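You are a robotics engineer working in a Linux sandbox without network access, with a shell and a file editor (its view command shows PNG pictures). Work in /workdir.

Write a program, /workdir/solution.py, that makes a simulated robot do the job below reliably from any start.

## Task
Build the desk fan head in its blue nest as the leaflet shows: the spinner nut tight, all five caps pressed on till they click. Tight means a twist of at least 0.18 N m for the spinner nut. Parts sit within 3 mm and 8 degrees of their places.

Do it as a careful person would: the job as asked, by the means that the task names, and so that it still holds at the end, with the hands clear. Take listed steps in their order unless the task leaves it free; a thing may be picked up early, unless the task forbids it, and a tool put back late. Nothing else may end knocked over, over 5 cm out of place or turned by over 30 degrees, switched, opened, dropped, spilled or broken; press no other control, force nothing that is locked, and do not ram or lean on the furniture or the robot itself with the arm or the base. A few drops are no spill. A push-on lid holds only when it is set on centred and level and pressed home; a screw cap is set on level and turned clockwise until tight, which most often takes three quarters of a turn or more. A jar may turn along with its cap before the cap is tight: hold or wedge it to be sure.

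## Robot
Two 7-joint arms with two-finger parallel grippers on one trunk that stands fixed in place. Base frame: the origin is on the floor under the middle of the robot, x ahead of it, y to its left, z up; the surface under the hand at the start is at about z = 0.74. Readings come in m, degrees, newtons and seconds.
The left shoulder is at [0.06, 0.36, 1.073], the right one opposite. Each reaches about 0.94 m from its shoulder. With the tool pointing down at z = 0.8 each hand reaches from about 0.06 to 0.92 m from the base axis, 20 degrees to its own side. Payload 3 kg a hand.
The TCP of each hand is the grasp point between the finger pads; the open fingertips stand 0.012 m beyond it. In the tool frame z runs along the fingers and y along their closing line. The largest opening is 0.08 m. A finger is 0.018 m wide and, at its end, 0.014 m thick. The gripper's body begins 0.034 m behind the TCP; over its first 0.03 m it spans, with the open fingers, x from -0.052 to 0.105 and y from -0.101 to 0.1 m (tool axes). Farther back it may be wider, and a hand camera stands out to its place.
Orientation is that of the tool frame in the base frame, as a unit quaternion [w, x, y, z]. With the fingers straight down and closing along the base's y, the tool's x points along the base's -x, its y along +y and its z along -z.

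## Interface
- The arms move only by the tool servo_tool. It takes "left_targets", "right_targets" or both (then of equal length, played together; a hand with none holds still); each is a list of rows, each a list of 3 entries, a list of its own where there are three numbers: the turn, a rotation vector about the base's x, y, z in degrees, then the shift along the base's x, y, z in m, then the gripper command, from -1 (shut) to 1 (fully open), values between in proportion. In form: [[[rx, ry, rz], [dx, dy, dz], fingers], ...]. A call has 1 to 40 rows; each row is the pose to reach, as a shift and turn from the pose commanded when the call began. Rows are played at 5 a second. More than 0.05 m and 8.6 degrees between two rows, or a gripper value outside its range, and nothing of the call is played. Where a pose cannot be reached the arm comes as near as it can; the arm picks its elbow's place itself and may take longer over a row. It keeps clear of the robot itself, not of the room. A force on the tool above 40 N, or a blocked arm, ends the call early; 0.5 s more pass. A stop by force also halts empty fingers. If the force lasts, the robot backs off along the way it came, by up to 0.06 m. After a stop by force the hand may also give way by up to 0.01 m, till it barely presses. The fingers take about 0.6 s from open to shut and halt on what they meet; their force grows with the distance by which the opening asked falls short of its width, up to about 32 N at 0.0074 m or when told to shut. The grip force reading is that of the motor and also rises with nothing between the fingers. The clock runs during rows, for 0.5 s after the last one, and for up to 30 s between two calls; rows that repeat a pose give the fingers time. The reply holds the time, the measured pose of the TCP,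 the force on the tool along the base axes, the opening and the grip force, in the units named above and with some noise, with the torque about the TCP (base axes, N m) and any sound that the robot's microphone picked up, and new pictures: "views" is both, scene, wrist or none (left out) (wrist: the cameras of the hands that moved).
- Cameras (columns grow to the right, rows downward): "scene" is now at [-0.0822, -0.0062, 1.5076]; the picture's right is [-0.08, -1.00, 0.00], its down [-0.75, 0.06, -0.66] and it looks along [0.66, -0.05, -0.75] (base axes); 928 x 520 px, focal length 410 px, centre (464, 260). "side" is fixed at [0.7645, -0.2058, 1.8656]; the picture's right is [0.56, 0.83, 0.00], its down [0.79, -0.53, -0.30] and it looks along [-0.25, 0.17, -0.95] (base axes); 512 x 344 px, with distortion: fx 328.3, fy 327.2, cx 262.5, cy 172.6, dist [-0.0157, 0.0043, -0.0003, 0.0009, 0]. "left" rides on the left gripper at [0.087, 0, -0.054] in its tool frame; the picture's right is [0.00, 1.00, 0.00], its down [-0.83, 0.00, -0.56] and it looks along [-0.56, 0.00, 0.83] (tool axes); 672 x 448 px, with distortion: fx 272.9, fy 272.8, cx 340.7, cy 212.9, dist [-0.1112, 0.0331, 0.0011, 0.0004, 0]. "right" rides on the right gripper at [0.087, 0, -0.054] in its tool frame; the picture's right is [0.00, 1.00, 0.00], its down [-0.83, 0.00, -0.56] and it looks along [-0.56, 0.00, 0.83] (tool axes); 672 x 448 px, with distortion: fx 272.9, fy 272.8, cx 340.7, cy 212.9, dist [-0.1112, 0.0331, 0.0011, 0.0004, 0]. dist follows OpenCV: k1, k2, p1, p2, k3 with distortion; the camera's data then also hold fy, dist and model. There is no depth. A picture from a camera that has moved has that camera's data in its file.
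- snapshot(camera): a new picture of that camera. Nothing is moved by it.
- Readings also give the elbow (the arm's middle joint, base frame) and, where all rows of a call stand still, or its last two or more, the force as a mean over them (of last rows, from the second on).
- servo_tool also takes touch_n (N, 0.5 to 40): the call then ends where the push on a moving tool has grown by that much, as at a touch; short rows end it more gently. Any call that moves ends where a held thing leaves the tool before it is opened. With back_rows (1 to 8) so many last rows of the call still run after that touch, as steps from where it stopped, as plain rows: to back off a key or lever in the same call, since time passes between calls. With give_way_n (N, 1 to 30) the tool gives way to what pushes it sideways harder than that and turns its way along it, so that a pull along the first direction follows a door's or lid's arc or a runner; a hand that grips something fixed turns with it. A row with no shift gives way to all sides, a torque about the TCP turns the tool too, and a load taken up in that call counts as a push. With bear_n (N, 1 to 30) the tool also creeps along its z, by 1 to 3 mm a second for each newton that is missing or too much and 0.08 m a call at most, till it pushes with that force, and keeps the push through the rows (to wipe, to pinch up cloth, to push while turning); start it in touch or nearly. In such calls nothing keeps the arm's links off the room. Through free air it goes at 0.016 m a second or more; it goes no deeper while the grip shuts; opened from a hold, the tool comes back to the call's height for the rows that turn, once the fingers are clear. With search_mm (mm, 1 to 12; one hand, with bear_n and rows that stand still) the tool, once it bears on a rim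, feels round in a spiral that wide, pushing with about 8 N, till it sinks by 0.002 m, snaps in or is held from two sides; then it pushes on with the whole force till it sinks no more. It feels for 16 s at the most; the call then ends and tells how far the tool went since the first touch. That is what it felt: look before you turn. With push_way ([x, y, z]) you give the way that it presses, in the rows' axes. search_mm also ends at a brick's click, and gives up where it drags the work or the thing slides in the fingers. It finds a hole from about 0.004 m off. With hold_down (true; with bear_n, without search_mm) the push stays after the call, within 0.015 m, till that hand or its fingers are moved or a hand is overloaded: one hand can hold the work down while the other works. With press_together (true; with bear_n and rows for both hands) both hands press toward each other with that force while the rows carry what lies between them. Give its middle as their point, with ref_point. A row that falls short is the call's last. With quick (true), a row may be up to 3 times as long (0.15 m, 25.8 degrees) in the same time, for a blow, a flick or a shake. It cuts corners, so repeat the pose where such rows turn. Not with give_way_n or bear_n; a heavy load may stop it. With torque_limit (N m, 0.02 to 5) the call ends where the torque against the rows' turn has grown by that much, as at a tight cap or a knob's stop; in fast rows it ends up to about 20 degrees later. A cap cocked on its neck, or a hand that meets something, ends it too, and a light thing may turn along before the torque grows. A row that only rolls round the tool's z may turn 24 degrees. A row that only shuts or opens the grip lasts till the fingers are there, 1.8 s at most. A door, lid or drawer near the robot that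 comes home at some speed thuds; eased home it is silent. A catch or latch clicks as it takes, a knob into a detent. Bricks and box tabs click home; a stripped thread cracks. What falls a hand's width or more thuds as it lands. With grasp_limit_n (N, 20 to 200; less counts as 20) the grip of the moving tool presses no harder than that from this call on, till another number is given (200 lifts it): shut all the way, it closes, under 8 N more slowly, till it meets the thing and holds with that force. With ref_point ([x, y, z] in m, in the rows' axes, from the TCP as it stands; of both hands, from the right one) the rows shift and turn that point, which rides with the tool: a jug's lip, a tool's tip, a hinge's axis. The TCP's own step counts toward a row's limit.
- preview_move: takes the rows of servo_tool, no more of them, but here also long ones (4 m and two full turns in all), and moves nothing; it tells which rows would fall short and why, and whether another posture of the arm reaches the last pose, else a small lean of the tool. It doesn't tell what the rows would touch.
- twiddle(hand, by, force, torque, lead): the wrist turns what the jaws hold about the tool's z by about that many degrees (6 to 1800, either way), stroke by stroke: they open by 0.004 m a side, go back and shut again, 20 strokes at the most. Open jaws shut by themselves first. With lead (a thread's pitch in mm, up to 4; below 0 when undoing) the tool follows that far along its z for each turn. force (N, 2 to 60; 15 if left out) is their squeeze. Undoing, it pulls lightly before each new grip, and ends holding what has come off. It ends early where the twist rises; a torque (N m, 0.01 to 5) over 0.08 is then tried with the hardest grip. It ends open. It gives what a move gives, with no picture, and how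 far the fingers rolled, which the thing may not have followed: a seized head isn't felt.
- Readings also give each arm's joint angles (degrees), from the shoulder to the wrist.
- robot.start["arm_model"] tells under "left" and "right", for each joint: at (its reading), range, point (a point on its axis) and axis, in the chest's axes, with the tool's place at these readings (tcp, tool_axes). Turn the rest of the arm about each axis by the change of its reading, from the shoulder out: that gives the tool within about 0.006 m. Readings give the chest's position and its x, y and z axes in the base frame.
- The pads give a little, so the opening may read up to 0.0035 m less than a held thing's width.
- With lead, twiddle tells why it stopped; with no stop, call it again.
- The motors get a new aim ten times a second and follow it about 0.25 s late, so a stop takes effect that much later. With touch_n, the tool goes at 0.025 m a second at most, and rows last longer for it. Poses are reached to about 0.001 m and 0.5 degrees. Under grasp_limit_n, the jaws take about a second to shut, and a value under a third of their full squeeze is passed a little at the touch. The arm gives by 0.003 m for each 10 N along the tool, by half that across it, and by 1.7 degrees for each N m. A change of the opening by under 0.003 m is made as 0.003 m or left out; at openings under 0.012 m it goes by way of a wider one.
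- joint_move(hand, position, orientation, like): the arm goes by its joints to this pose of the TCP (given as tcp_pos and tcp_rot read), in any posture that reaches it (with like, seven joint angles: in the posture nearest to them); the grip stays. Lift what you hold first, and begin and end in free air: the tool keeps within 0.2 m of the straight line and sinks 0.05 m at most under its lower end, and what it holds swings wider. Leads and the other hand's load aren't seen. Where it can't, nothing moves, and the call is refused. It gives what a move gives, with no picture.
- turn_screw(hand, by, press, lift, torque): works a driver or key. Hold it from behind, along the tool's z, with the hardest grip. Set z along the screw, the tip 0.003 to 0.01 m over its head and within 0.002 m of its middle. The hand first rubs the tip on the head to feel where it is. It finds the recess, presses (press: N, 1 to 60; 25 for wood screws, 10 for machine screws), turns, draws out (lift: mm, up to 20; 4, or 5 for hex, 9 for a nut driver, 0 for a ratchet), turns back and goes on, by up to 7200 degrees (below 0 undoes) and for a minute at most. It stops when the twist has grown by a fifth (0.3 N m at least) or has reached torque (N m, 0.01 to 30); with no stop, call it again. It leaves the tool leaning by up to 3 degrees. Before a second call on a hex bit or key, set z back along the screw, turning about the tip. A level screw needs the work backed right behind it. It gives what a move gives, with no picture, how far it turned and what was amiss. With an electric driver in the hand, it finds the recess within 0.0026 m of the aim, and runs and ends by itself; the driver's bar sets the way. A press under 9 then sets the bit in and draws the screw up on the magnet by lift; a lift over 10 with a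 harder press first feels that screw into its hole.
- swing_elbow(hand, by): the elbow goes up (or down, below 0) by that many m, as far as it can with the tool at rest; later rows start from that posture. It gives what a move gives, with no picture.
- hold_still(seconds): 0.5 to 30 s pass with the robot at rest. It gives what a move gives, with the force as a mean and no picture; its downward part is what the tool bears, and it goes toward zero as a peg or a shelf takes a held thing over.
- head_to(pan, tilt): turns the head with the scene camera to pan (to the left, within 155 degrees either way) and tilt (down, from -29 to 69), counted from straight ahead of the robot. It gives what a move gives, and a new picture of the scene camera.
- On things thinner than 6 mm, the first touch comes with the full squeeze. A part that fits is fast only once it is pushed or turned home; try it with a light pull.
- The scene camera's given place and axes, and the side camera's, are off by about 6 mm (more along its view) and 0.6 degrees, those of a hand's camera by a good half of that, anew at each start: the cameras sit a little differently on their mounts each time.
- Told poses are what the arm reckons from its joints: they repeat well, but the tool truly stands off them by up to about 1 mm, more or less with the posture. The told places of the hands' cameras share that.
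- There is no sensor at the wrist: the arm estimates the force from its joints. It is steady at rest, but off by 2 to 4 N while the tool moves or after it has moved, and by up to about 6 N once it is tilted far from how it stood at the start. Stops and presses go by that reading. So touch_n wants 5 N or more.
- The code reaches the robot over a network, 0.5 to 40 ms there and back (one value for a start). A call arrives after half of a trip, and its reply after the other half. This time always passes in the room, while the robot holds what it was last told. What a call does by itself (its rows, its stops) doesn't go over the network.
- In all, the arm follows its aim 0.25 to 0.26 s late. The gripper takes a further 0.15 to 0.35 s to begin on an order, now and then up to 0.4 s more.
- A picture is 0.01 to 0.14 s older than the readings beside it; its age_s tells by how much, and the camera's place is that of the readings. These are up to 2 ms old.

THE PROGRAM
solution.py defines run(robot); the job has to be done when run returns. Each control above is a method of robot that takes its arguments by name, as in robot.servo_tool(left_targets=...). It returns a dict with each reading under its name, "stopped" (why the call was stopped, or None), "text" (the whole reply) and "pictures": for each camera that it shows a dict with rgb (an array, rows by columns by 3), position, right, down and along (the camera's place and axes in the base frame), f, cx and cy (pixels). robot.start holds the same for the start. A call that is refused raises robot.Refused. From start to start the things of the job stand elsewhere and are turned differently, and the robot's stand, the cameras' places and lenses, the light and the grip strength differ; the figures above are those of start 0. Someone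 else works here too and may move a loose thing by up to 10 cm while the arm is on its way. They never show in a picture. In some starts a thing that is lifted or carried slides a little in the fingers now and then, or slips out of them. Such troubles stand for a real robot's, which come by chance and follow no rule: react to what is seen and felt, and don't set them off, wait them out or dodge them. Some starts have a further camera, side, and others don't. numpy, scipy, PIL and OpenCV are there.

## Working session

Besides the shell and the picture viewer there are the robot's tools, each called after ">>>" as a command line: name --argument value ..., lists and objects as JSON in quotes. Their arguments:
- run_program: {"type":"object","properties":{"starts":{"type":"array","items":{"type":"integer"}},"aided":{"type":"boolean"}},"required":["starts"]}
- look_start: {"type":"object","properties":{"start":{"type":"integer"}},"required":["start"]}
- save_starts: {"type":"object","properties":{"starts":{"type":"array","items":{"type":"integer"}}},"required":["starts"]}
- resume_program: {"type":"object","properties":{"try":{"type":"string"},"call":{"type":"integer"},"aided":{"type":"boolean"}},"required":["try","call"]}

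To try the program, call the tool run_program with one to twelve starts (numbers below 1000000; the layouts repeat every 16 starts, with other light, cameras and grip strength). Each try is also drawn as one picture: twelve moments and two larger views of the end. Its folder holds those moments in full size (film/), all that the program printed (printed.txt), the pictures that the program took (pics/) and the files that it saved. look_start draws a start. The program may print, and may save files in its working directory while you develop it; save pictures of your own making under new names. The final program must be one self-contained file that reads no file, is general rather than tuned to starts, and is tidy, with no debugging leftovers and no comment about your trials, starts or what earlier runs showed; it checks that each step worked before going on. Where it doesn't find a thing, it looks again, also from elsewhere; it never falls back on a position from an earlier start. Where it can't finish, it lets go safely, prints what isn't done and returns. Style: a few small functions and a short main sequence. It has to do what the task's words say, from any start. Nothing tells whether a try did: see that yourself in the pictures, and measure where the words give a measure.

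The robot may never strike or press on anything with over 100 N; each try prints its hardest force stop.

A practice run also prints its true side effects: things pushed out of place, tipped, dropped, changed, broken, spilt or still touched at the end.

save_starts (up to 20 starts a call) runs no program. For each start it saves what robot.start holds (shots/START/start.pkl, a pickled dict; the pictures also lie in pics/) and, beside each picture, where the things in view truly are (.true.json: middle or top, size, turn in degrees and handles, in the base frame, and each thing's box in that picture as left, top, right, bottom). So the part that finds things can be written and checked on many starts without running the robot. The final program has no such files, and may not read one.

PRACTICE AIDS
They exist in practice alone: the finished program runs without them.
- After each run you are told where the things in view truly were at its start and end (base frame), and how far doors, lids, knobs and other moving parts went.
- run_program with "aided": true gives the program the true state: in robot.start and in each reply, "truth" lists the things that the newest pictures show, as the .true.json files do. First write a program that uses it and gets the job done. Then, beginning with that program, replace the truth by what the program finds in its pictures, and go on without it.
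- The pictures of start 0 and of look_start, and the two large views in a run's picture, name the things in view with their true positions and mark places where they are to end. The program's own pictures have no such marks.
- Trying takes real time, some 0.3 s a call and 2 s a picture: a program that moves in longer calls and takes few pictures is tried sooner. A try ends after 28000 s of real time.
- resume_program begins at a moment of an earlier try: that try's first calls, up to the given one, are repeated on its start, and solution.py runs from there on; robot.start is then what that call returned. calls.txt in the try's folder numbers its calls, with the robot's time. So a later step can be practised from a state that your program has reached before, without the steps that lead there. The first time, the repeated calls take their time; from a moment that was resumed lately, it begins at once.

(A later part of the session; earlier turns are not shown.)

```bash
cd /workdir && cat src/80_move* src/85_handle*
```

```text
# ---------------------------------------------------------------- moving about

def expect(condition, trouble):
    if not condition:
        raise Failed(trouble)


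def check_load(arm):
    """Makes sure that the fingers still have their part."""
    if arm.load and arm.width < 0.5 * arm.load.width:
        kind, arm.load = arm.load.kind, None
        raise Failed(f"the {kind} has slipped out of the fingers")


def arrive(arm, target):
    check_load(arm)
    distance, angle = apart(arm.tool, target)
    expect(distance < 4 * MM and angle < 3, f"the {arm.side} hand did not get where it was to go")


def held_up(arm, target):
    """Whether the hand, in a few small steps down toward the target, gets no further."""
    for _ in range(3):
        if arm.aim[2, 3] < target[2, 3] + 0.5 * MM:
            return True
        arm.line(aloft(target, arm.aim[2, 3] - 1.5 * MM), 0.008)
        if arm.tool[2, 3] > arm.aim[2, 3] + 1.2 * MM:
            arm.line(arm.tool)
            return True
    return False


def lower(arm, target, speed=0.025, touch=10):
    """Feels its way down to the target, on past stops that were no touch; tells how far above the target it ends."""
    for _ in range(20):
        if arm.line(target, speed, rest=1, touch_n=touch) or held_up(arm, target):
            break
    return arm.tool[2, 3] - target[2, 3]


def rise(bench, arm):
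    """Takes the hand up into the free air, drawing its load out from under the fan first."""
    if arm.tool[2, 3] > TRAVEL - 10 * MM:
        return
    arm.line(shift(z=15 * MM) @ arm.aim, 0.04)
    for back in bench.built("back") if arm.load else ():
        points = carry(arm.tool, arm.load.cloud()) - back.frame[:3, 3]
        overlap = 104 * MM - np.linalg.norm(points[:, :2], axis=1).min()
        if overlap > 0 and points[:, 2].min() < 50 * MM and np.linalg.norm(points[:, :2].mean(0)) > 60 * MM:
            arm.line(shift(*unit(points[:, :2].mean(0)) * overlap) @ arm.aim, 0.025, touch_n=10)
    arm.line(aloft(arm.aim), 0.15)
    check_load(arm)


def park(bench, arm):
    tool = shift(0.3, np.copysign(0.6, arm.chain.shoulder[1]), 1.05) @ downward()
    if apart(arm.tool, tool)[0] > 10 * MM:
        rise(bench, arm)
        arm.swing(tool, arm.chain.solve(tool)[0])


def travel(bench, arm, target, joints):
    """Brings the hand down to the target from straight above."""
    for other in bench.arms:
        if other is not arm:
            park(bench, other)
    rise(bench, arm)
    arm.swing(aloft(target), arm.chain.solve(aloft(target), joints)[0])
    arrive(arm, aloft(target))
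    if target[2, 3] < TRAVEL:
        arm.line(aloft(target, TABLE + 0.19), 0.1)
        lower(arm, target)
        arrive(arm, target)


def passable(bench, arm, target):
    """Whether hand and load can go straight to the target."""
    tools, points = np.array([between(arm.aim, target, share) for share in np.linspace(0.2, 1, 5)]), bench.cloud()
    if arm.load and cKDTree(points).query(carry(tools, arm.load.cloud()[::3]))[0].min() < 6 * MM:
        return False
    joints, reached = arm.chain.solve(tools, arm.joints)
    points = skyline(points)
    return (reached.all() and wrist_room(arm.chain, joints, points).min() > 10 * MM
            and min(room(tool, arm.width, arm.width, points) for tool in tools) > 4 * MM)


def look_round(bench, arm):
    """Views from both sides of where the hand hovers, and last from there."""
    hover, views = arm.aim, []
    across = hover[:3, 1]
    along = unit(np.cross(across, (0, 0, -1)))
    for side in (-1, 1):
        steps = [(-60, 40), (-35, 30), (0, 40), (40, 40), (-50 * side, 0), (-25 * side, -20)]
        places = (shift(*(x * along + side * y * across) * MM + (0, 0, z * MM)) @ hover for x, y in steps for z in (10, 40))
        place = next((place for place in places if passable(bench, arm, place)), None)
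        if place is not None:
            arm.line(place, 0.12, rest=1)
            views.append(arm.look())
            arm.line(hover, 0.12, rest=1)
    arrive(arm, hover)
    return views + [arm.look()]


# ---------------------------------------------------------------- surveying the bench

def calibrate(bench, arm):
    """Finds out how the camera sits on the hand."""
    for x in (0.4, 0.46, 0.52):
        tool = shift(x, np.copysign(0.9 - x, arm.chain.shoulder[1]), 1.05) @ downward()
        arm.swing(tool, arm.chain.solve(tool)[0])
        views = []
        for width in (0.02, 0.05, 0.08):
            arm.open(width, 6)
            views.append(arm.look())
        mount, agreement = mount_from_fingers(views)
        log('mount', arm.side, show(mount), round(agreement, 2))  # dev
        if agreement > 0.7:
            arm.mount = mount
            break
    park(bench, arm)


def scan(bench, arm):
    """Views from above of this arm's side of the bench, with the bench's top made a neutral grey."""
    row, views = (0.38, 0.12) if arm.side == "left" else (-0.54, -0.32, -0.1), []
    for x, y, lean in [(0.52, y, -20) for y in row] + [(0.78, y, -34) for y in row[::-1]]:
        x, y = np.array([x, y]) + bench.random.uniform(-0.03, 0.03, 2) * (bench.setbacks > 0)
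        tools = [shift(x - back, y, 1.02) @ downward(180 + yaw, lean) for back in (0, 0.05) for yaw in (0, -15, 15, -30, 30)]
        joints, reached = arm.chain.solve(tools)
        if reached.any():
            travel(bench, arm, tools[reached.argmax()], joints[reached.argmax()])
            views.append(arm.look())
    places = np.stack([*np.meshgrid(np.linspace(0.55, 0.85, 20), np.linspace(-0.5, 0.35, 50)), np.full((50, 20), TABLE)], -1)
    gains = 128 / np.median(np.concatenate([sample(view.rgb, view.project(places))[view.inside(view.project(places))] for view in views]), 0)
    arm.gains = arm.gains * gains
    for view in views:
        view.rgb *= gains
    return views


def inspect(bench, place):
    """Views of a place from as close above it as a hand gets."""
    tools = [shift(*place + (0, 0, height * MM)) @ downward(yaw, -15) for height in (50, 70, 100, 130) for yaw in range(0, 360, 30)]
    costs, joints = zip(*(rate(arm, tools, [Grip(None, None, 0, 80 * MM)] * len(tools), bench.cloud() + (0, 0, 15 * MM)) for arm in bench.arms))
    costs = np.array(costs) + [50 * tool[2, 3] for tool in tools]
    side, best = np.unravel_index(costs.argmin(), costs.shape)
    if np.isinf(costs.min()):
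        return []
    rise(bench, bench.arms[side])
    bench.arms[side].open(80 * MM)
    travel(bench, bench.arms[side], tools[best], joints[side][best])
    return look_round(bench, bench.arms[side])


def track_down(bench, kind, views):
    """Looks closely at the spots, anywhere on the bench or the fan, that have a lost part's colour; gives the part, or None."""
    for spot in colour_spots(kind, views, np.array(bench.area) + (0.015, -0.015), bench.things(), 3):
        close = inspect(bench, spot)
        middles = colour_spots(kind, close, spot[:2, None] + (-0.025, 0.025), bench.things(), 1) if close else []
        places = [middle + step for middle in middles for step in (0, *circle(5 * MM, 0, 4), *circle(10 * MM, 0, 8))]
        fits = [identify(Thing(kind, shift(*place - MIDDLES[kind])), close, bench.things()) for place in places]
        frame, agreement = max(fits, key=lambda entry: entry[1], default=(None, 0))
        log('  tracked', kind, fits and show(frame), round(agreement, 2), len(close)); fits and keep('see', kind, close, frame)  # dev
        if agreement > 0.5:
            return Thing(kind, frame)
    return None


def survey(bench):
    """Looks the whole bench over and finds its fixtures and all parts that are not yet on the fan."""
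    views = [view for arm in bench.arms for view in scan(bench, arm)]
    keep('survey', views)  # dev
    if not bench.fixtures:
        back = find("back", views, ((0.4, 1.0), (-0.5, 0.4)), [])
        expect(back, "the fan's back is not to be seen")
        back.frame[2, 3] = TABLE
        bench.fixtures, bench.fan, bench.area = [Thing("nest", back.frame)], [back], bench_area(views, back)
    bench.fixtures, bench.loose = bench.built("nest"), [thing for thing in bench.loose if thing.on_fan() or thing.members]
    area = np.array(bench.area) + (-0.01, 0.01)
    behind = ((bench.fixtures[0].frame[0, 3] + 0.12, 1.3), area[1])
    for kind in ("leaflet", "rack"):
        bench.fixtures += filter(None, [find(kind, views, behind if kind == "leaflet" else area, bench.things())])
    expect(bench.built("rack"), "the blades' rack is not to be seen")
    for kind in ("back", "ring", "guard", *SMALL_PARTS):
        for _ in range(COUNTS[kind] - sum(part.kind == kind for thing in bench.things() for part in thing.parts())):
            thing = kind in SMALL_PARTS and (find(kind, views, area, bench.things(), 0.52) or track_down(bench, kind, views))
            bench.loose += filter(None, [thing or find(kind, views, area, bench.things())])
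    log('survey', [(t.kind, mm(t.frame[:3, 3], 0)) for t in bench.things()])  # dev


# ---------------------------------------------------------------- handling parts

def fit_load(arm, view, guesses, freedom=(1, 0.3, 0.7, 0.5, 2, 0.5)):
    """Fits the part in the hand to a view, starting from each of the guesses; tells how well the view agrees."""
    kind = arm.load.kind  # dev
    frame, agreement = locate([view], arm.load.shape, view.tool @ guesses, freedom, pivot=view.tool, reaches=(5, 3, 2, 2))
    log('  load', kind, show(inverse(arm.load.frame) @ inverse(view.tool) @ frame), round(agreement, 2), 'w', mm(arm.width), 'tcp', show(inverse(frame) @ view.tool)); keep('load', kind, [view], frame)  # dev
    arm.load.frame = inverse(view.tool) @ frame
    return agreement


def slides(arm):
    """The load's pose as last seen, and the poses to which it may have slid in the fingers since."""
    changes = itertools.product((0, -10, 10, -20, 20, -30, 30), (0, -4, 4), (0, 3, 6, 9, -3))
    return np.array([shift(x * MM, 0, z * MM) @ turn("y", pitch) @ arm.load.frame for pitch, x, z in changes])


def find_root(arm, shifts=range(-10, 23, 2)):
    """Finds a blade in fingers that have just shut on the sides of its root, and so turned it square to them and shifted it (mm)."""
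    view, held = arm.look(), arm.load.frame
    axis = np.cross(held[:3, 1], (0, np.sign(held[1, 1]), 0))
    square = turn(axis, np.degrees(np.arcsin(np.linalg.norm(axis)))) @ held
    root = view.tool @ pose(carry(held, BLADE_ROOT) * (1, 0, 1), square[:3, :3])
    frames = np.array([shift(*root[:2, 0] * x * MM) @ root @ turn("y", pitch) @ shift(*-BLADE_ROOT)
                       for x in shifts for pitch in range(-24, 25, 4)])
    frames[:, 2, 3] += np.maximum(TABLE - carry(frames, CLOUDS["blade"])[..., 2].min(1), 0)
    scores = Patch(view, view.tool[:3, 3], ORANGE, view.screens, 1.9 * MM).score(CLOUDS["blade"], frames)
    fit_load(arm, view, inverse(view.tool) @ frames[np.argsort(-scores)[:5]], (3, 0.3, 1, 0.7, 4, 0.7))


def close_up(bench, way):
    """Hovers over the thing to be taken and measures it, and the parts round it, from close by."""
    arm, thing, tool = way.arm, way.thing, way.frame @ way.grip.tool
    arm.open(way.grip.opening, 1)
    travel(bench, arm, shift(z=45 * MM) @ tool, way.joints)
    views = look_round(bench, arm)
    frame, agreement = identify(thing, views, bench.things())
    latest = refine(thing.at(frame), views[-1:], bench.things(without=thing))[1]
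    log('  see', thing.kind, show(inverse(thing.frame) @ frame), round(agreement, 2), round(latest, 2), len(views), show(frame)); keep('see', thing.kind, views, frame)  # dev
    if min(agreement, 1.5 * latest) < 0.35:
        bench.loose = [other for other in bench.loose if other is not thing or other.members]
        raise Failed(f"the {thing.kind} is not where it was")
    thing.frame = frame
    for other in bench.loose:
        if other is not thing and np.linalg.norm(other.middle() - tool[:3, 3]) < 0.07:
            frame, agreement = refine(other, views, bench.things())
            log('    near', other.kind, show(inverse(other.frame) @ frame), round(agreement, 2))  # dev
            other.frame = frame if agreement > 0.45 else other.frame


def reach_for(bench, way):
    """Lowers the open fingers round the thing."""
    arm, tool = way.arm, way.frame @ way.grip.tool
    arm.open(way.grip.opening, 3)
    hover = shift(z=45 * MM) @ tool
    if apart(arm.aim, hover)[1] < 20:
        arm.line(hover, 0.05)
    else:
        travel(bench, arm, hover, way.joints)
    expect(lower(arm, tool, touch=7) < 2.5 * MM, f"the fingers met something beside the {way.thing.kind}")


def shut_on(arm, thing, widths):
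    """Shuts the fingers slowly on a thing; if they end between these widths, it is the arm's load."""
    arm.open(0, 9, grasp_limit_n=20)
    arm.open(0, 4, grasp_limit_n=200)
    log('  shut', mm(arm.width), mm(widths))  # dev
    expect(widths[0] < arm.width < widths[1], f"the fingers did not get hold of the {thing.kind}")
    arm.load = thing.at(inverse(arm.tool) @ thing.frame)
    arm.load.width = arm.width


def stand_up(arm, lying, held):
    """Shuts the fingers on a lying blade's root, which stands it on its peg, and then shifts them to hold it as wanted."""
    shut_on(arm, lying, ROOT_WIDTHS)
    find_root(arm)
    blade, arm.load = arm.tool @ arm.load.frame, None
    along = (blade @ held - arm.tool)[:3, 3] @ arm.tool[:3, 0]
    arm.open(arm.width + 3.2 * MM)
    arm.line(shift(z=9.5 * MM) @ arm.aim @ shift(x=along), 0.02, rest=1)
    shut_on(arm, lying.at(blade), ROOT_WIDTHS)
    find_root(arm, range(-8, 9, 2))


def grasp(arm, thing, grip):
    """Takes hold of the part between the open fingers and works out how it sits in them."""
    if grip.upends:
        stand_up(arm, thing, grip.held)
    elif grip.held is None:
        shut_on(arm, thing, (0.4 * grip.width, grip.opening))
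        if thing.kind == "blade" and ROOT_WIDTHS[0] < arm.width < ROOT_WIDTHS[1] and abs(arm.load.frame[1, 0]) < 0.3:
            find_root(arm)
    else:
        shut_on(arm, thing, grip.width + np.array([-2.5, 2]) * MM)
        arm.load.frame = shift(y=-carry(arm.load.frame, grip.held[:3, 3])[1]) @ arm.load.frame


def take(bench, way):
    """Picks a thing up."""
    arm = way.arm
    reach_for(bench, way)
    grasp(arm, way.thing.at(way.frame), way.grip)
    bench.loose.remove(way.thing)
    rise(bench, arm)
    if way.grip.held is not None:
        fit_load(arm, arm.look(), slides(arm))


def let_go(arm, gap=5 * MM):
    """Opens the fingers just enough and draws them up off the part; gives the part where it was let go."""
    thing = arm.load.at(arm.tool @ arm.load.frame)
    arm.open(arm.load.width + gap, 5)
    arm.load = None
    arm.line(shift(z=12 * MM) @ arm.aim, 0.03)
    arm.line(shift(z=30 * MM) @ arm.aim, 0.08, rest=1)
    arm.aim = arm.tool
    return thing


def put_down(bench, arm):
    """Sets the part in the hand on a free spot of the bench and sees how it has come to lie."""
    tool, joints = resting_pose(bench, arm)
    log('PUT', arm.load.kind, show(tool))  # dev
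    travel(bench, arm, shift(z=50 * MM) @ tool, joints)
    short = lower(arm, shift(z=-1 * MM) @ tool, touch=6)
    log('  short', mm(short))  # dev
    expect(short < (12 if arm.load.kind == "blade" else 6) * MM, f"the spot for the {arm.load.kind} is not free")
    thing = let_go(arm, 10 * MM)
    bench.loose.append(thing)
    views, middle = look_round(bench, arm), thing.middle()
    frame, agreement = (refine if thing.kind == "blade" else identify)(thing, views, bench.things())
    found = thing.at(frame) if agreement > 0.7 or thing.members else find(thing.kind, views, middle[:2, None] + (-0.06, 0.06), bench.things(without=thing))
    keep('put', thing.kind, views, found.frame if found else thing.frame)  # dev
    expect(found, f"the {thing.kind} is not where it was put")
    log('  lies', show(found.frame), 'let go at', show(thing.frame), round(thing.face_up(), 2), round(found.face_up(), 2))  # dev
    thing.frame = found.frame


def line_up(bench, arm, goal):
    """Brings the part in the hand over the handiest of the goal's seats and measures both; gives that seat."""
    kind, base = arm.load.kind, goal.base
    costs, joints = rate_seats(arm, goal, [Grip(None, inverse(arm.load.frame), arm.width, 0)], bench.cloud())
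    best = (costs[0] + bench.whims(len(goal.seats))).argmin()
    expect(np.isfinite(costs[0, best]), f"the {kind} cannot be set in as it is held")
    seat = goal.seats[best]
    travel(bench, arm, shift(z=hover_height(kind, base.frame @ seat)) @ base.frame @ seat @ inverse(arm.load.frame), joints[0, best])
    views, shape = look_round(bench, arm), base.shape.round_about(seat[:3, 3])
    fit_load(arm, views[-1], slides(arm))
    others = [(thing.shape, thing.frame) for thing in bench.things(without=base)
              if thing.kind != "nest" and np.linalg.norm(thing.middle() - arm.tool[:3, 3]) < 0.2]
    sightings = [(view, shape, view.screens + others + [(arm.load.bulk, view.tool @ arm.load.frame)] * (kind != "guard")) for view in views]
    guesses = [base.frame] + [shift(*step) @ base.frame for step in circle(3.5 * MM, 0, 6)]
    freedom = (2, 2, 1, 0, 0, {"hub": 3, "guard": 0.3}.get(base.kind, 1))
    frame, agreement = best_fit(sightings, guesses, freedom, pivot=base.frame @ shift(*seat[:3, 3]))
    log('  base', base.kind, show(inverse(base.frame) @ frame), round(agreement, 2), len(views), round(costs[0, best], 1)); keep('base', base.kind, views, frame)  # dev
    expect(agreement > 0.42, f"the {base.kind} is not where it was")
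    bench.adjust(base, frame)
    return frame @ seat


def sink(arm, seat, drop):
    """Lowers the part in the hand until it is no more than drop above its seat, feeling round for the hole if need be."""
    tool = shift(z=drop) @ seat @ inverse(arm.load.frame)
    arm.line(aloft(tool, arm.aim[2, 3]), 0.02, rest=1)
    short = lower(arm, shift(z=-1.5 * MM) @ tool, 0.01, 6) - 1.5 * MM
    log('  sink', mm(short), mm((arm.tool - tool)[:2, 3]))  # dev
    if short > 3.5 * MM:
        arm.play([arm.aim] * 2, bear_n=8, search_mm=3.5, push_way=[0, 0, -1])
        expect(arm.tool[2, 3] > tool[2, 3] - drop - 6 * MM, f"the {arm.load.kind} has gone past its seat")
        short = lower(arm, shift(*(arm.tool - tool)[:2, 3], -1.5 * MM) @ tool, 0.01, 6) - 1.5 * MM
        log('  searched', mm(short), mm((arm.tool - tool)[:2, 3]))  # dev
    check_load(arm)
    expect(short < 3.5 * MM, f"the {arm.load.kind} does not go in")


def press_home(arm, cap):
    """Presses a cap that stands on its seat with the tips of the shut fingers, harder and harder until it snaps home."""
    hover = arm.aim
    arm.open(0, 5)
    tip = np.array([np.clip(-50 * hover[2, 0], -7, 7), 0, 11.5]) * MM
    tool = shift(*carry(cap.frame, (0, 0, CLOUDS[cap.kind][:, 2].max())) - carry(hover, tip)) @ hover
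    arm.line(aloft(tool, hover[2, 3]), 0.03)
    if lower(arm, shift(z=-4 * MM) @ tool, 0.015, 6) > 0.5 * MM:
        for force in (15, 22, 28, 30):
            if not arm.snapped:
                arm.play([arm.aim] * 8, bear_n=force, push_way=[0, 0, -1])
        if not arm.snapped:
            arm.line(shift(z=-3 * MM) @ arm.aim, 0.005, touch_n=6)
    log('  click', arm.snapped, mm(arm.tool[2, 3] - TABLE))  # dev
    arm.line(aloft(arm.aim, hover[2, 3]), 0.05)
    arm.open(PARTS[cap.kind].width * MM + 5 * MM)
    arm.line(hover, 0.03, rest=1)


def tighten(arm):
    """Turns the nut down its thread until it is tight."""
    for _ in range(8):
        arm.call(arm.robot.twiddle, hand=arm.side, by=720, force=30, torque=0.3, lead=1.25)
        if "rose to the torque asked for" in arm.text:
            log('  tight', mm((arm.tool @ arm.load.frame)[2, 3] - TABLE))  # dev
            return True
    return False


def find_seated(bench, arm, thing, seat):
    """The thing that the hand has just left on this seat, as it is seen to sit there."""
    kind = thing.kind  # dev
    others = [(other.shape, other.frame) for other in bench.things() if np.linalg.norm(other.middle() - seat[:3, 3]) < 0.12]
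    guesses = [shift(z=height * MM) @ seat for height in (0, 4, 8, 12)]
    for again in (False, True):
        views = look_round(bench, arm) if again else [arm.look()]
        frame, agreement = locate(views, thing.shape, guesses, (1, 1, 1, 2, 2, 2), others)
        log('  seated', kind, show(inverse(seat) @ frame), round(agreement, 2)); keep('seated', kind, views, frame)  # dev
        if agreement > 0.45 and sits(frame, seat):
            break
    expect(agreement > 0.3 or thing.members, f"the {thing.kind} is not on its seat")
    return thing.at(frame)


def sits(frame, seat):
    offset = inverse(seat) @ frame
    return np.linalg.norm(offset[:3, 3]) < 2.8 * MM and tilt(offset) < 7


def set_in(bench, arm, goal):
    """Puts the part in the hand into one of the goal's seats and makes it fast; unless it then sits there, it stays loose."""
    kind, arm.snapped = arm.load.kind, False
    seat = line_up(bench, arm, goal)
    sink(arm, seat, goal.drop)
    fast = kind != "nut" or tighten(arm)
    thing = find_seated(bench, arm, let_go(arm), seat)
    if kind.endswith("cap") and not arm.snapped:
        press_home(arm, thing)
        fast, thing = arm.snapped, find_seated(bench, arm, thing, seat)
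    if fast and sits(thing.frame, seat) and goal.base.kind != "rack":
        bench.fan += thing.at(seat).parts()
    else:
        bench.loose.append(thing)
```

```bash
cd /workdir && cat src/90_main* src/60_parts*
```

```text
# ---------------------------------------------------------------- the job

def move(bench, way, grips, goal):
    """Takes a thing and puts it into the goal, or aside, unless a close look shows that it cannot be taken like that."""
    log('TAKE', way.thing.kind, way.arm.side, round(way.cost, 1), getattr(grips, '__name__', ''), goal and goal.base.kind, show(way.frame @ way.grip.tool))  # dev
    close_up(bench, way)
    if way := best_way(bench, way.thing, grips(way.thing), goal, like=way):
        take(bench, way)
        if goal:
            set_in(bench, way.arm, goal)
        else:
            put_down(bench, way.arm)


def lift_out(bench):
    """Takes the fan, as far as it is built, out of its nest and stands it on the bench."""
    whole = joined(bench.fan)
    bench.fan, bench.loose = [], bench.loose + [whole]
    move(bench, *choose(bench, clearing_moves(bench, [whole]), "back"))


def buried(bench):
    """Whether the part that is wanted next, if it is on the bench at all, lies under the fan."""
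    wanted = [thing for thing in bench.loose if thing.kind == missing(bench)[0]]
    return bench.fan and all(not thing.on_fan() and apart(thing.frame, bench.fan[0].frame)[0] < 0.13 for thing in wanted)


def clear_surroundings(bench):
    """Moves aside what the fan would put out of reach; where even the bare back is in the way, it is lifted out for that."""
    for _ in range(10):
        things = stranded(bench) if len(bench.fan) < 2 else []
        if not things:
            return
        ways = [best_way(bench, thing, any_grips(thing)) for thing in things]
        if bench.fan and not all(way and way.cost < AWKWARD for way in ways):
            lift_out(bench)
        else:
            move(bench, *choose(bench, clearing_moves(bench, things), things[0].kind))


def missing(bench):
    return [kind for kind, count in COUNTS.items() for _ in range(count - len(bench.built(kind)))]


def empty_hands(bench):
    for arm in bench.arms:
        if arm.load:
            put_down(bench, arm)
        elif arm.fingers == -1:
            arm.open(arm.width + 10 * MM)


def stand_back(bench):
    empty_hands(bench)
    for arm in bench.arms:
        park(bench, arm)


def get_ready(bench):
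    stand_back(bench)
    for arm in bench.arms:
        calibrate(bench, arm)


def build(bench):
    """Goes on with the job from however things are."""
    empty_hands(bench)
    survey(bench)
    if bench.setbacks % 5 == 2 and buried(bench):
        lift_out(bench)
        survey(bench)
    clear_surroundings(bench)
    moves = 0
    while wanted := missing(bench):
        expect(moves < 10, f"no {wanted[0]} gets onto the fan")
        move(bench, *choose(bench, building_moves(bench, wanted[0]), wanted[0]))
        moves += 1
        if len(bench.fan) > bench.progress:
            bench.progress, bench.setbacks, moves = len(bench.fan), 0, 0


def persist(bench, step, tries):
    """Carries out a step, starting it over after each trouble, until so many tries in a row have got no further."""
    bench.setbacks = 0
    while bench.setbacks < tries:
        try:
            return step(bench)
        except Failed as trouble:
            print(trouble)
            log('FAILED', trouble)  # dev
            bench.setbacks += 1


def run(robot):
    bench = Bench(robot)
    persist(bench, get_ready, 3)
    persist(bench, build, 14)
    persist(bench, stand_back, 5)
    print("not done: " + ", ".join(missing(bench)) if missing(bench) else "the fan head is built")


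# ---------------------------------------------------------------- the parts

def ramp(values, low, high):
    return np.clip((values - low) / (high - low), 0, 1)


def warm_colour(low, high, strength):
    """A test for colours between red (0) and yellow (1) that gives 0 to 1 for each pixel."""
    def test(pixels):
        red, green, blue = np.moveaxis(pixels, -1, 0)
        hue = (green - blue) / np.maximum(red - blue, 1)
        return ramp((red - blue) / (red + blue + 10), strength, strength + 0.15) * ramp(hue, low, low + 0.1) * ramp(hue, high, high - 0.1)
    return test


def dark(pixels):
    return ramp(pixels.max(-1), 110, 45)


def white(pixels):
    return ramp(pixels.min(-1), 128, 180)


def cream(pixels):
    return ramp(pixels[..., 0] / (pixels[..., 2] + 1), 1.03, 1.1) * ramp(pixels.min(-1), 70, 100)


RED, ORANGE, YELLOW = warm_colour(-0.5, 0.22, 0.2), warm_colour(0.18, 0.75, 0.15), warm_colour(0.68, 1.4, 0.15)
STUDS = circle(90.0, 0, 4, phase=45)[:, :2]
HUB_POCKETS = [turn("z", yaw) @ shift(18.9 * MM, 0, 12 * MM) for yaw in range(0, 360, 60)]
RACK_POCKETS = [shift(-19.6 * MM, y * MM, 22 * MM) for y in range(-125, 126, 50)]
VANE = np.array([(5, 7.2, 13.8, 87.9), (9, 7.3, 14.9, 84.4), (13, 7.5, 17.4, 80.3), (18, 7.9, 22.4, 74.2), (23, 8.2, 28.7, 67.7),
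                 (28, 8.5, 35.3, 60.7), (33, 8.8, 41.1, 53.2), (38, 9.1, 45, 44.9), (43, 9.5, 46.5, 37.6), (47.2, 9.6, 41.9, 35.9),
                 (50.4, 9.7, 31.9, 36.1), (53.1, 10.1, 18.1, 35.7)])


def blade_shape():
    """Root block, peg and vane; the origin is under the block, x runs outward. VANE holds x, z, chord and pitch."""
    rings = []
    for x, z, chord, pitch in VANE:
        _, along, normal = turn("x", pitch)[:3, :3].T
        middle = np.array([x, 0, z]) + np.outer(np.linspace(-0.5, 0.5, 5), chord * along)
        rings.append(np.r_[middle - 0.85 * normal, middle[::-1] + 0.85 * normal] * MM)
    return Shape([block((-5, 5), (-6, 6), (0, 13.9)), block((-2.85, 2.85), (-4.35, 4.35), (-9.9, 0)), loft(rings)], colour=ORANGE)


def pocket_lines(pockets):
    mouth = np.array([(-2.88, -4.4, 0), (2.88, -4.4, 0), (2.88, 4.4, 0), (-2.88, 4.4, 0)]) * MM
    return [line for pocket in pockets for line in drawn_loop(carry(pocket, mouth) / MM)]


def hub_shape():
    return Shape([lathe([(26.3, 0), (26.3, 12)], 24)], pocket_lines(HUB_POCKETS) + drawn_loop(circle(6.0, 12, 6, phase=30)), spacing=MM)


def rack_shape():
    rails = [block((-28.6, -10.6), (-145, 145), (3, 22)), block((13, 32), (-135, 152), (3, 13.5))]
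    return Shape([block((-35, 35), (-168, 168), (0, 3))] + rails, pocket_lines(RACK_POCKETS), spacing=2 * MM)


def back_shape():
    pieces = [lathe([(84.2, 70), (84.2, 74.3), (80, 74.3), (80, 70)], 48, hollow=True)]
    for stud in STUDS:
        pieces += [lathe([(7.3, 70.7), (7.3, 74.3)], 16, stud), lathe([(2.45, 74.3), (2.45, 115.2), (1.65, 116)], 12, stud)]
    shaft = [lathe([(12, 58), (12, 58.4)], 24), lathe([(5.75, 58.4), (5.75, 78.6)], 6), lathe([(3.85, 78.6), (3.85, 110.6), (3.05, 111.4)], 12)]
    return Shape(pieces + shaft, spacing=2 * MM)


def nest_shape():
    pocket = drawn_loop(circle(28.4 * 2 ** 0.5, 29.4, 4, phase=45))
    return Shape([block((-41.7, 41.7), (-55.4, 55.4), (0, 6.6)), block((-41, 41), (-40, 40), (6.6, 29.4))], pocket, spacing=2 * MM)


def frame_pieces(height):
    """A rim with four lugs."""
    lugs = [lathe([(7.05, 0), (7.05, height), (3.05, height), (3.05, 0)], 16, stud, hollow=True) for stud in STUDS]
    return [lathe([(84.6, 0), (84.6, height), (80.6, height), (80.6, 0)], 48, hollow=True)] + lugs


SHAPES = {
    "back": back_shape(),
    "nest": nest_shape(),
    "rack": rack_shape(),
    "leaflet": Shape([loft([block((-4, 190), (-220, 220), (0, 1))[0][:4], block((145, 175), (-220, 220), (268, 269))[0][:4]])], spacing=1),
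    "spacer": Shape([lathe([(12, 0), (12, 8.9), (6.3, 8.9), (5.8, 8.3), (5.8, 0)], hollow=True)], spacing=MM),
    "hub": hub_shape(),
    "blade": blade_shape(),
    "disc": Shape([lathe([(24.3, 0), (24.3, 9), (4.6, 9), (4.3, 8.5), (4.3, 0)], 48, hollow=True)], colour=ORANGE, spacing=MM),
    "nut": Shape([lathe([(14.4, 0), (14.4, 14.9), (12.5, 17)])], spacing=MM),
    "ring": Shape(frame_pieces(29.7), colour=YELLOW, spacing=2 * MM),
    "guard": Shape(frame_pieces(3.9) + [lathe([(18, 20), (18, 31.7)]), lathe([(3.8, 31.7), (3.8, 37.6)], 12)], spacing=2 * MM),
    "stud cap": Shape([lathe([(7, 0), (7, 11.8), (5, 14)], 24)], colour=RED, spacing=MM),
    "centre cap": Shape([lathe([(17, 0), (17, 8.7), (13.9, 10.4)])], colour=YELLOW, spacing=MM),
}
# The room that things take up, which includes their wirework and the motor.
CAGE = lathe([(27, 51), (60, 52), (82, 70), (80, 70), (66, 59), (27, 53)], hollow=True)
BULKS = {**SHAPES, "back": Shape(SHAPES["back"].pieces + [CAGE, block((-27.4, 27.4), (-27.4, 27.4), (8.5, 53))], spacing=1),
         "guard": Shape(SHAPES["guard"].pieces + [lathe([(82, 2), (75, 9), (64, 17), (18, 22)])], spacing=1)}
CLOUDS = {kind: shape.scatter({"leaflet": 14, "nest": 4, "back": 4, "rack": 4, "guard": 4, "ring": 4}.get(kind, 2.2) * MM) for kind, shape in BULKS.items()}
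# The holes that tell one end of a round part from the other.
HOLES = {"hub": Shape([], pocket_lines(HUB_POCKETS), spacing=MM),
         **{kind: Shape([], drawn_loop(circle(radius, 0, 16), -1)) for kind, radius in (("nut", 4.4), ("stud cap", 2.8), ("centre cap", 4.2))}}
MIDDLES = {kind: cloud.mean(0) for kind, cloud in CLOUDS.items()}
SMALL_PARTS = ("disc", "hub", "nut", "spacer", "centre cap", "stud cap", "blade")
BLADE_ROOT, ROOT_WIDTHS = np.array([0, 0, 7 * MM]), (10 * MM, 13 * MM)
LYING = turn("y", 16.6) @ turn("x", -44.3)


class Thing:
    """Something on the bench or on the fan; members are the parts, placed in its frame, of one that is made of several."""

    def __init__(self, kind, frame):
        self.kind, self.frame, self.members = kind, frame, []
        self.shape, self.bulk, self.points = SHAPES[kind], BULKS[kind], CLOUDS[kind]

    def at(self, frame):
        thing = copy.copy(self)
        thing.frame = frame
        return thing

    def parts(self):
        return [member.at(self.frame @ member.frame) for member in self.members] or [self]

    def cloud(self):
        return carry(self.frame, self.points)

    def middle(self):
        return self.cloud().mean(0)

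    def on_fan(self):
        return self.frame[2, 3] > TABLE + 46 * MM

    def face_up(self):
        """1 for a thing that lies the right way up (a blade: so that it can be stood on its peg), -1 for an overturned one."""
        return self.frame[2, :3] @ LYING[2, :3] if self.kind == "blade" else self.frame[2, 2]


def cloud_of(things):
    return np.concatenate([np.zeros((1, 3))] + [thing.cloud() for thing in things])


def joined(parts):
    """Parts that are built on the first of them, as one thing of its kind."""
    whole = Thing(parts[0].kind, parts[0].frame)
    whole.members = members = [part.at(inverse(whole.frame) @ part.frame) for part in parts]
    whole.shape = Shape([(carry(part.frame, vertices), faces) for part in members for vertices, faces in part.shape.pieces], spacing=2 * MM)
    whole.bulk = Shape([(carry(part.frame, vertices), faces) for part in members for vertices, faces in part.bulk.pieces], spacing=1)
    whole.points = cloud_of(members)[1:]
    return whole
```

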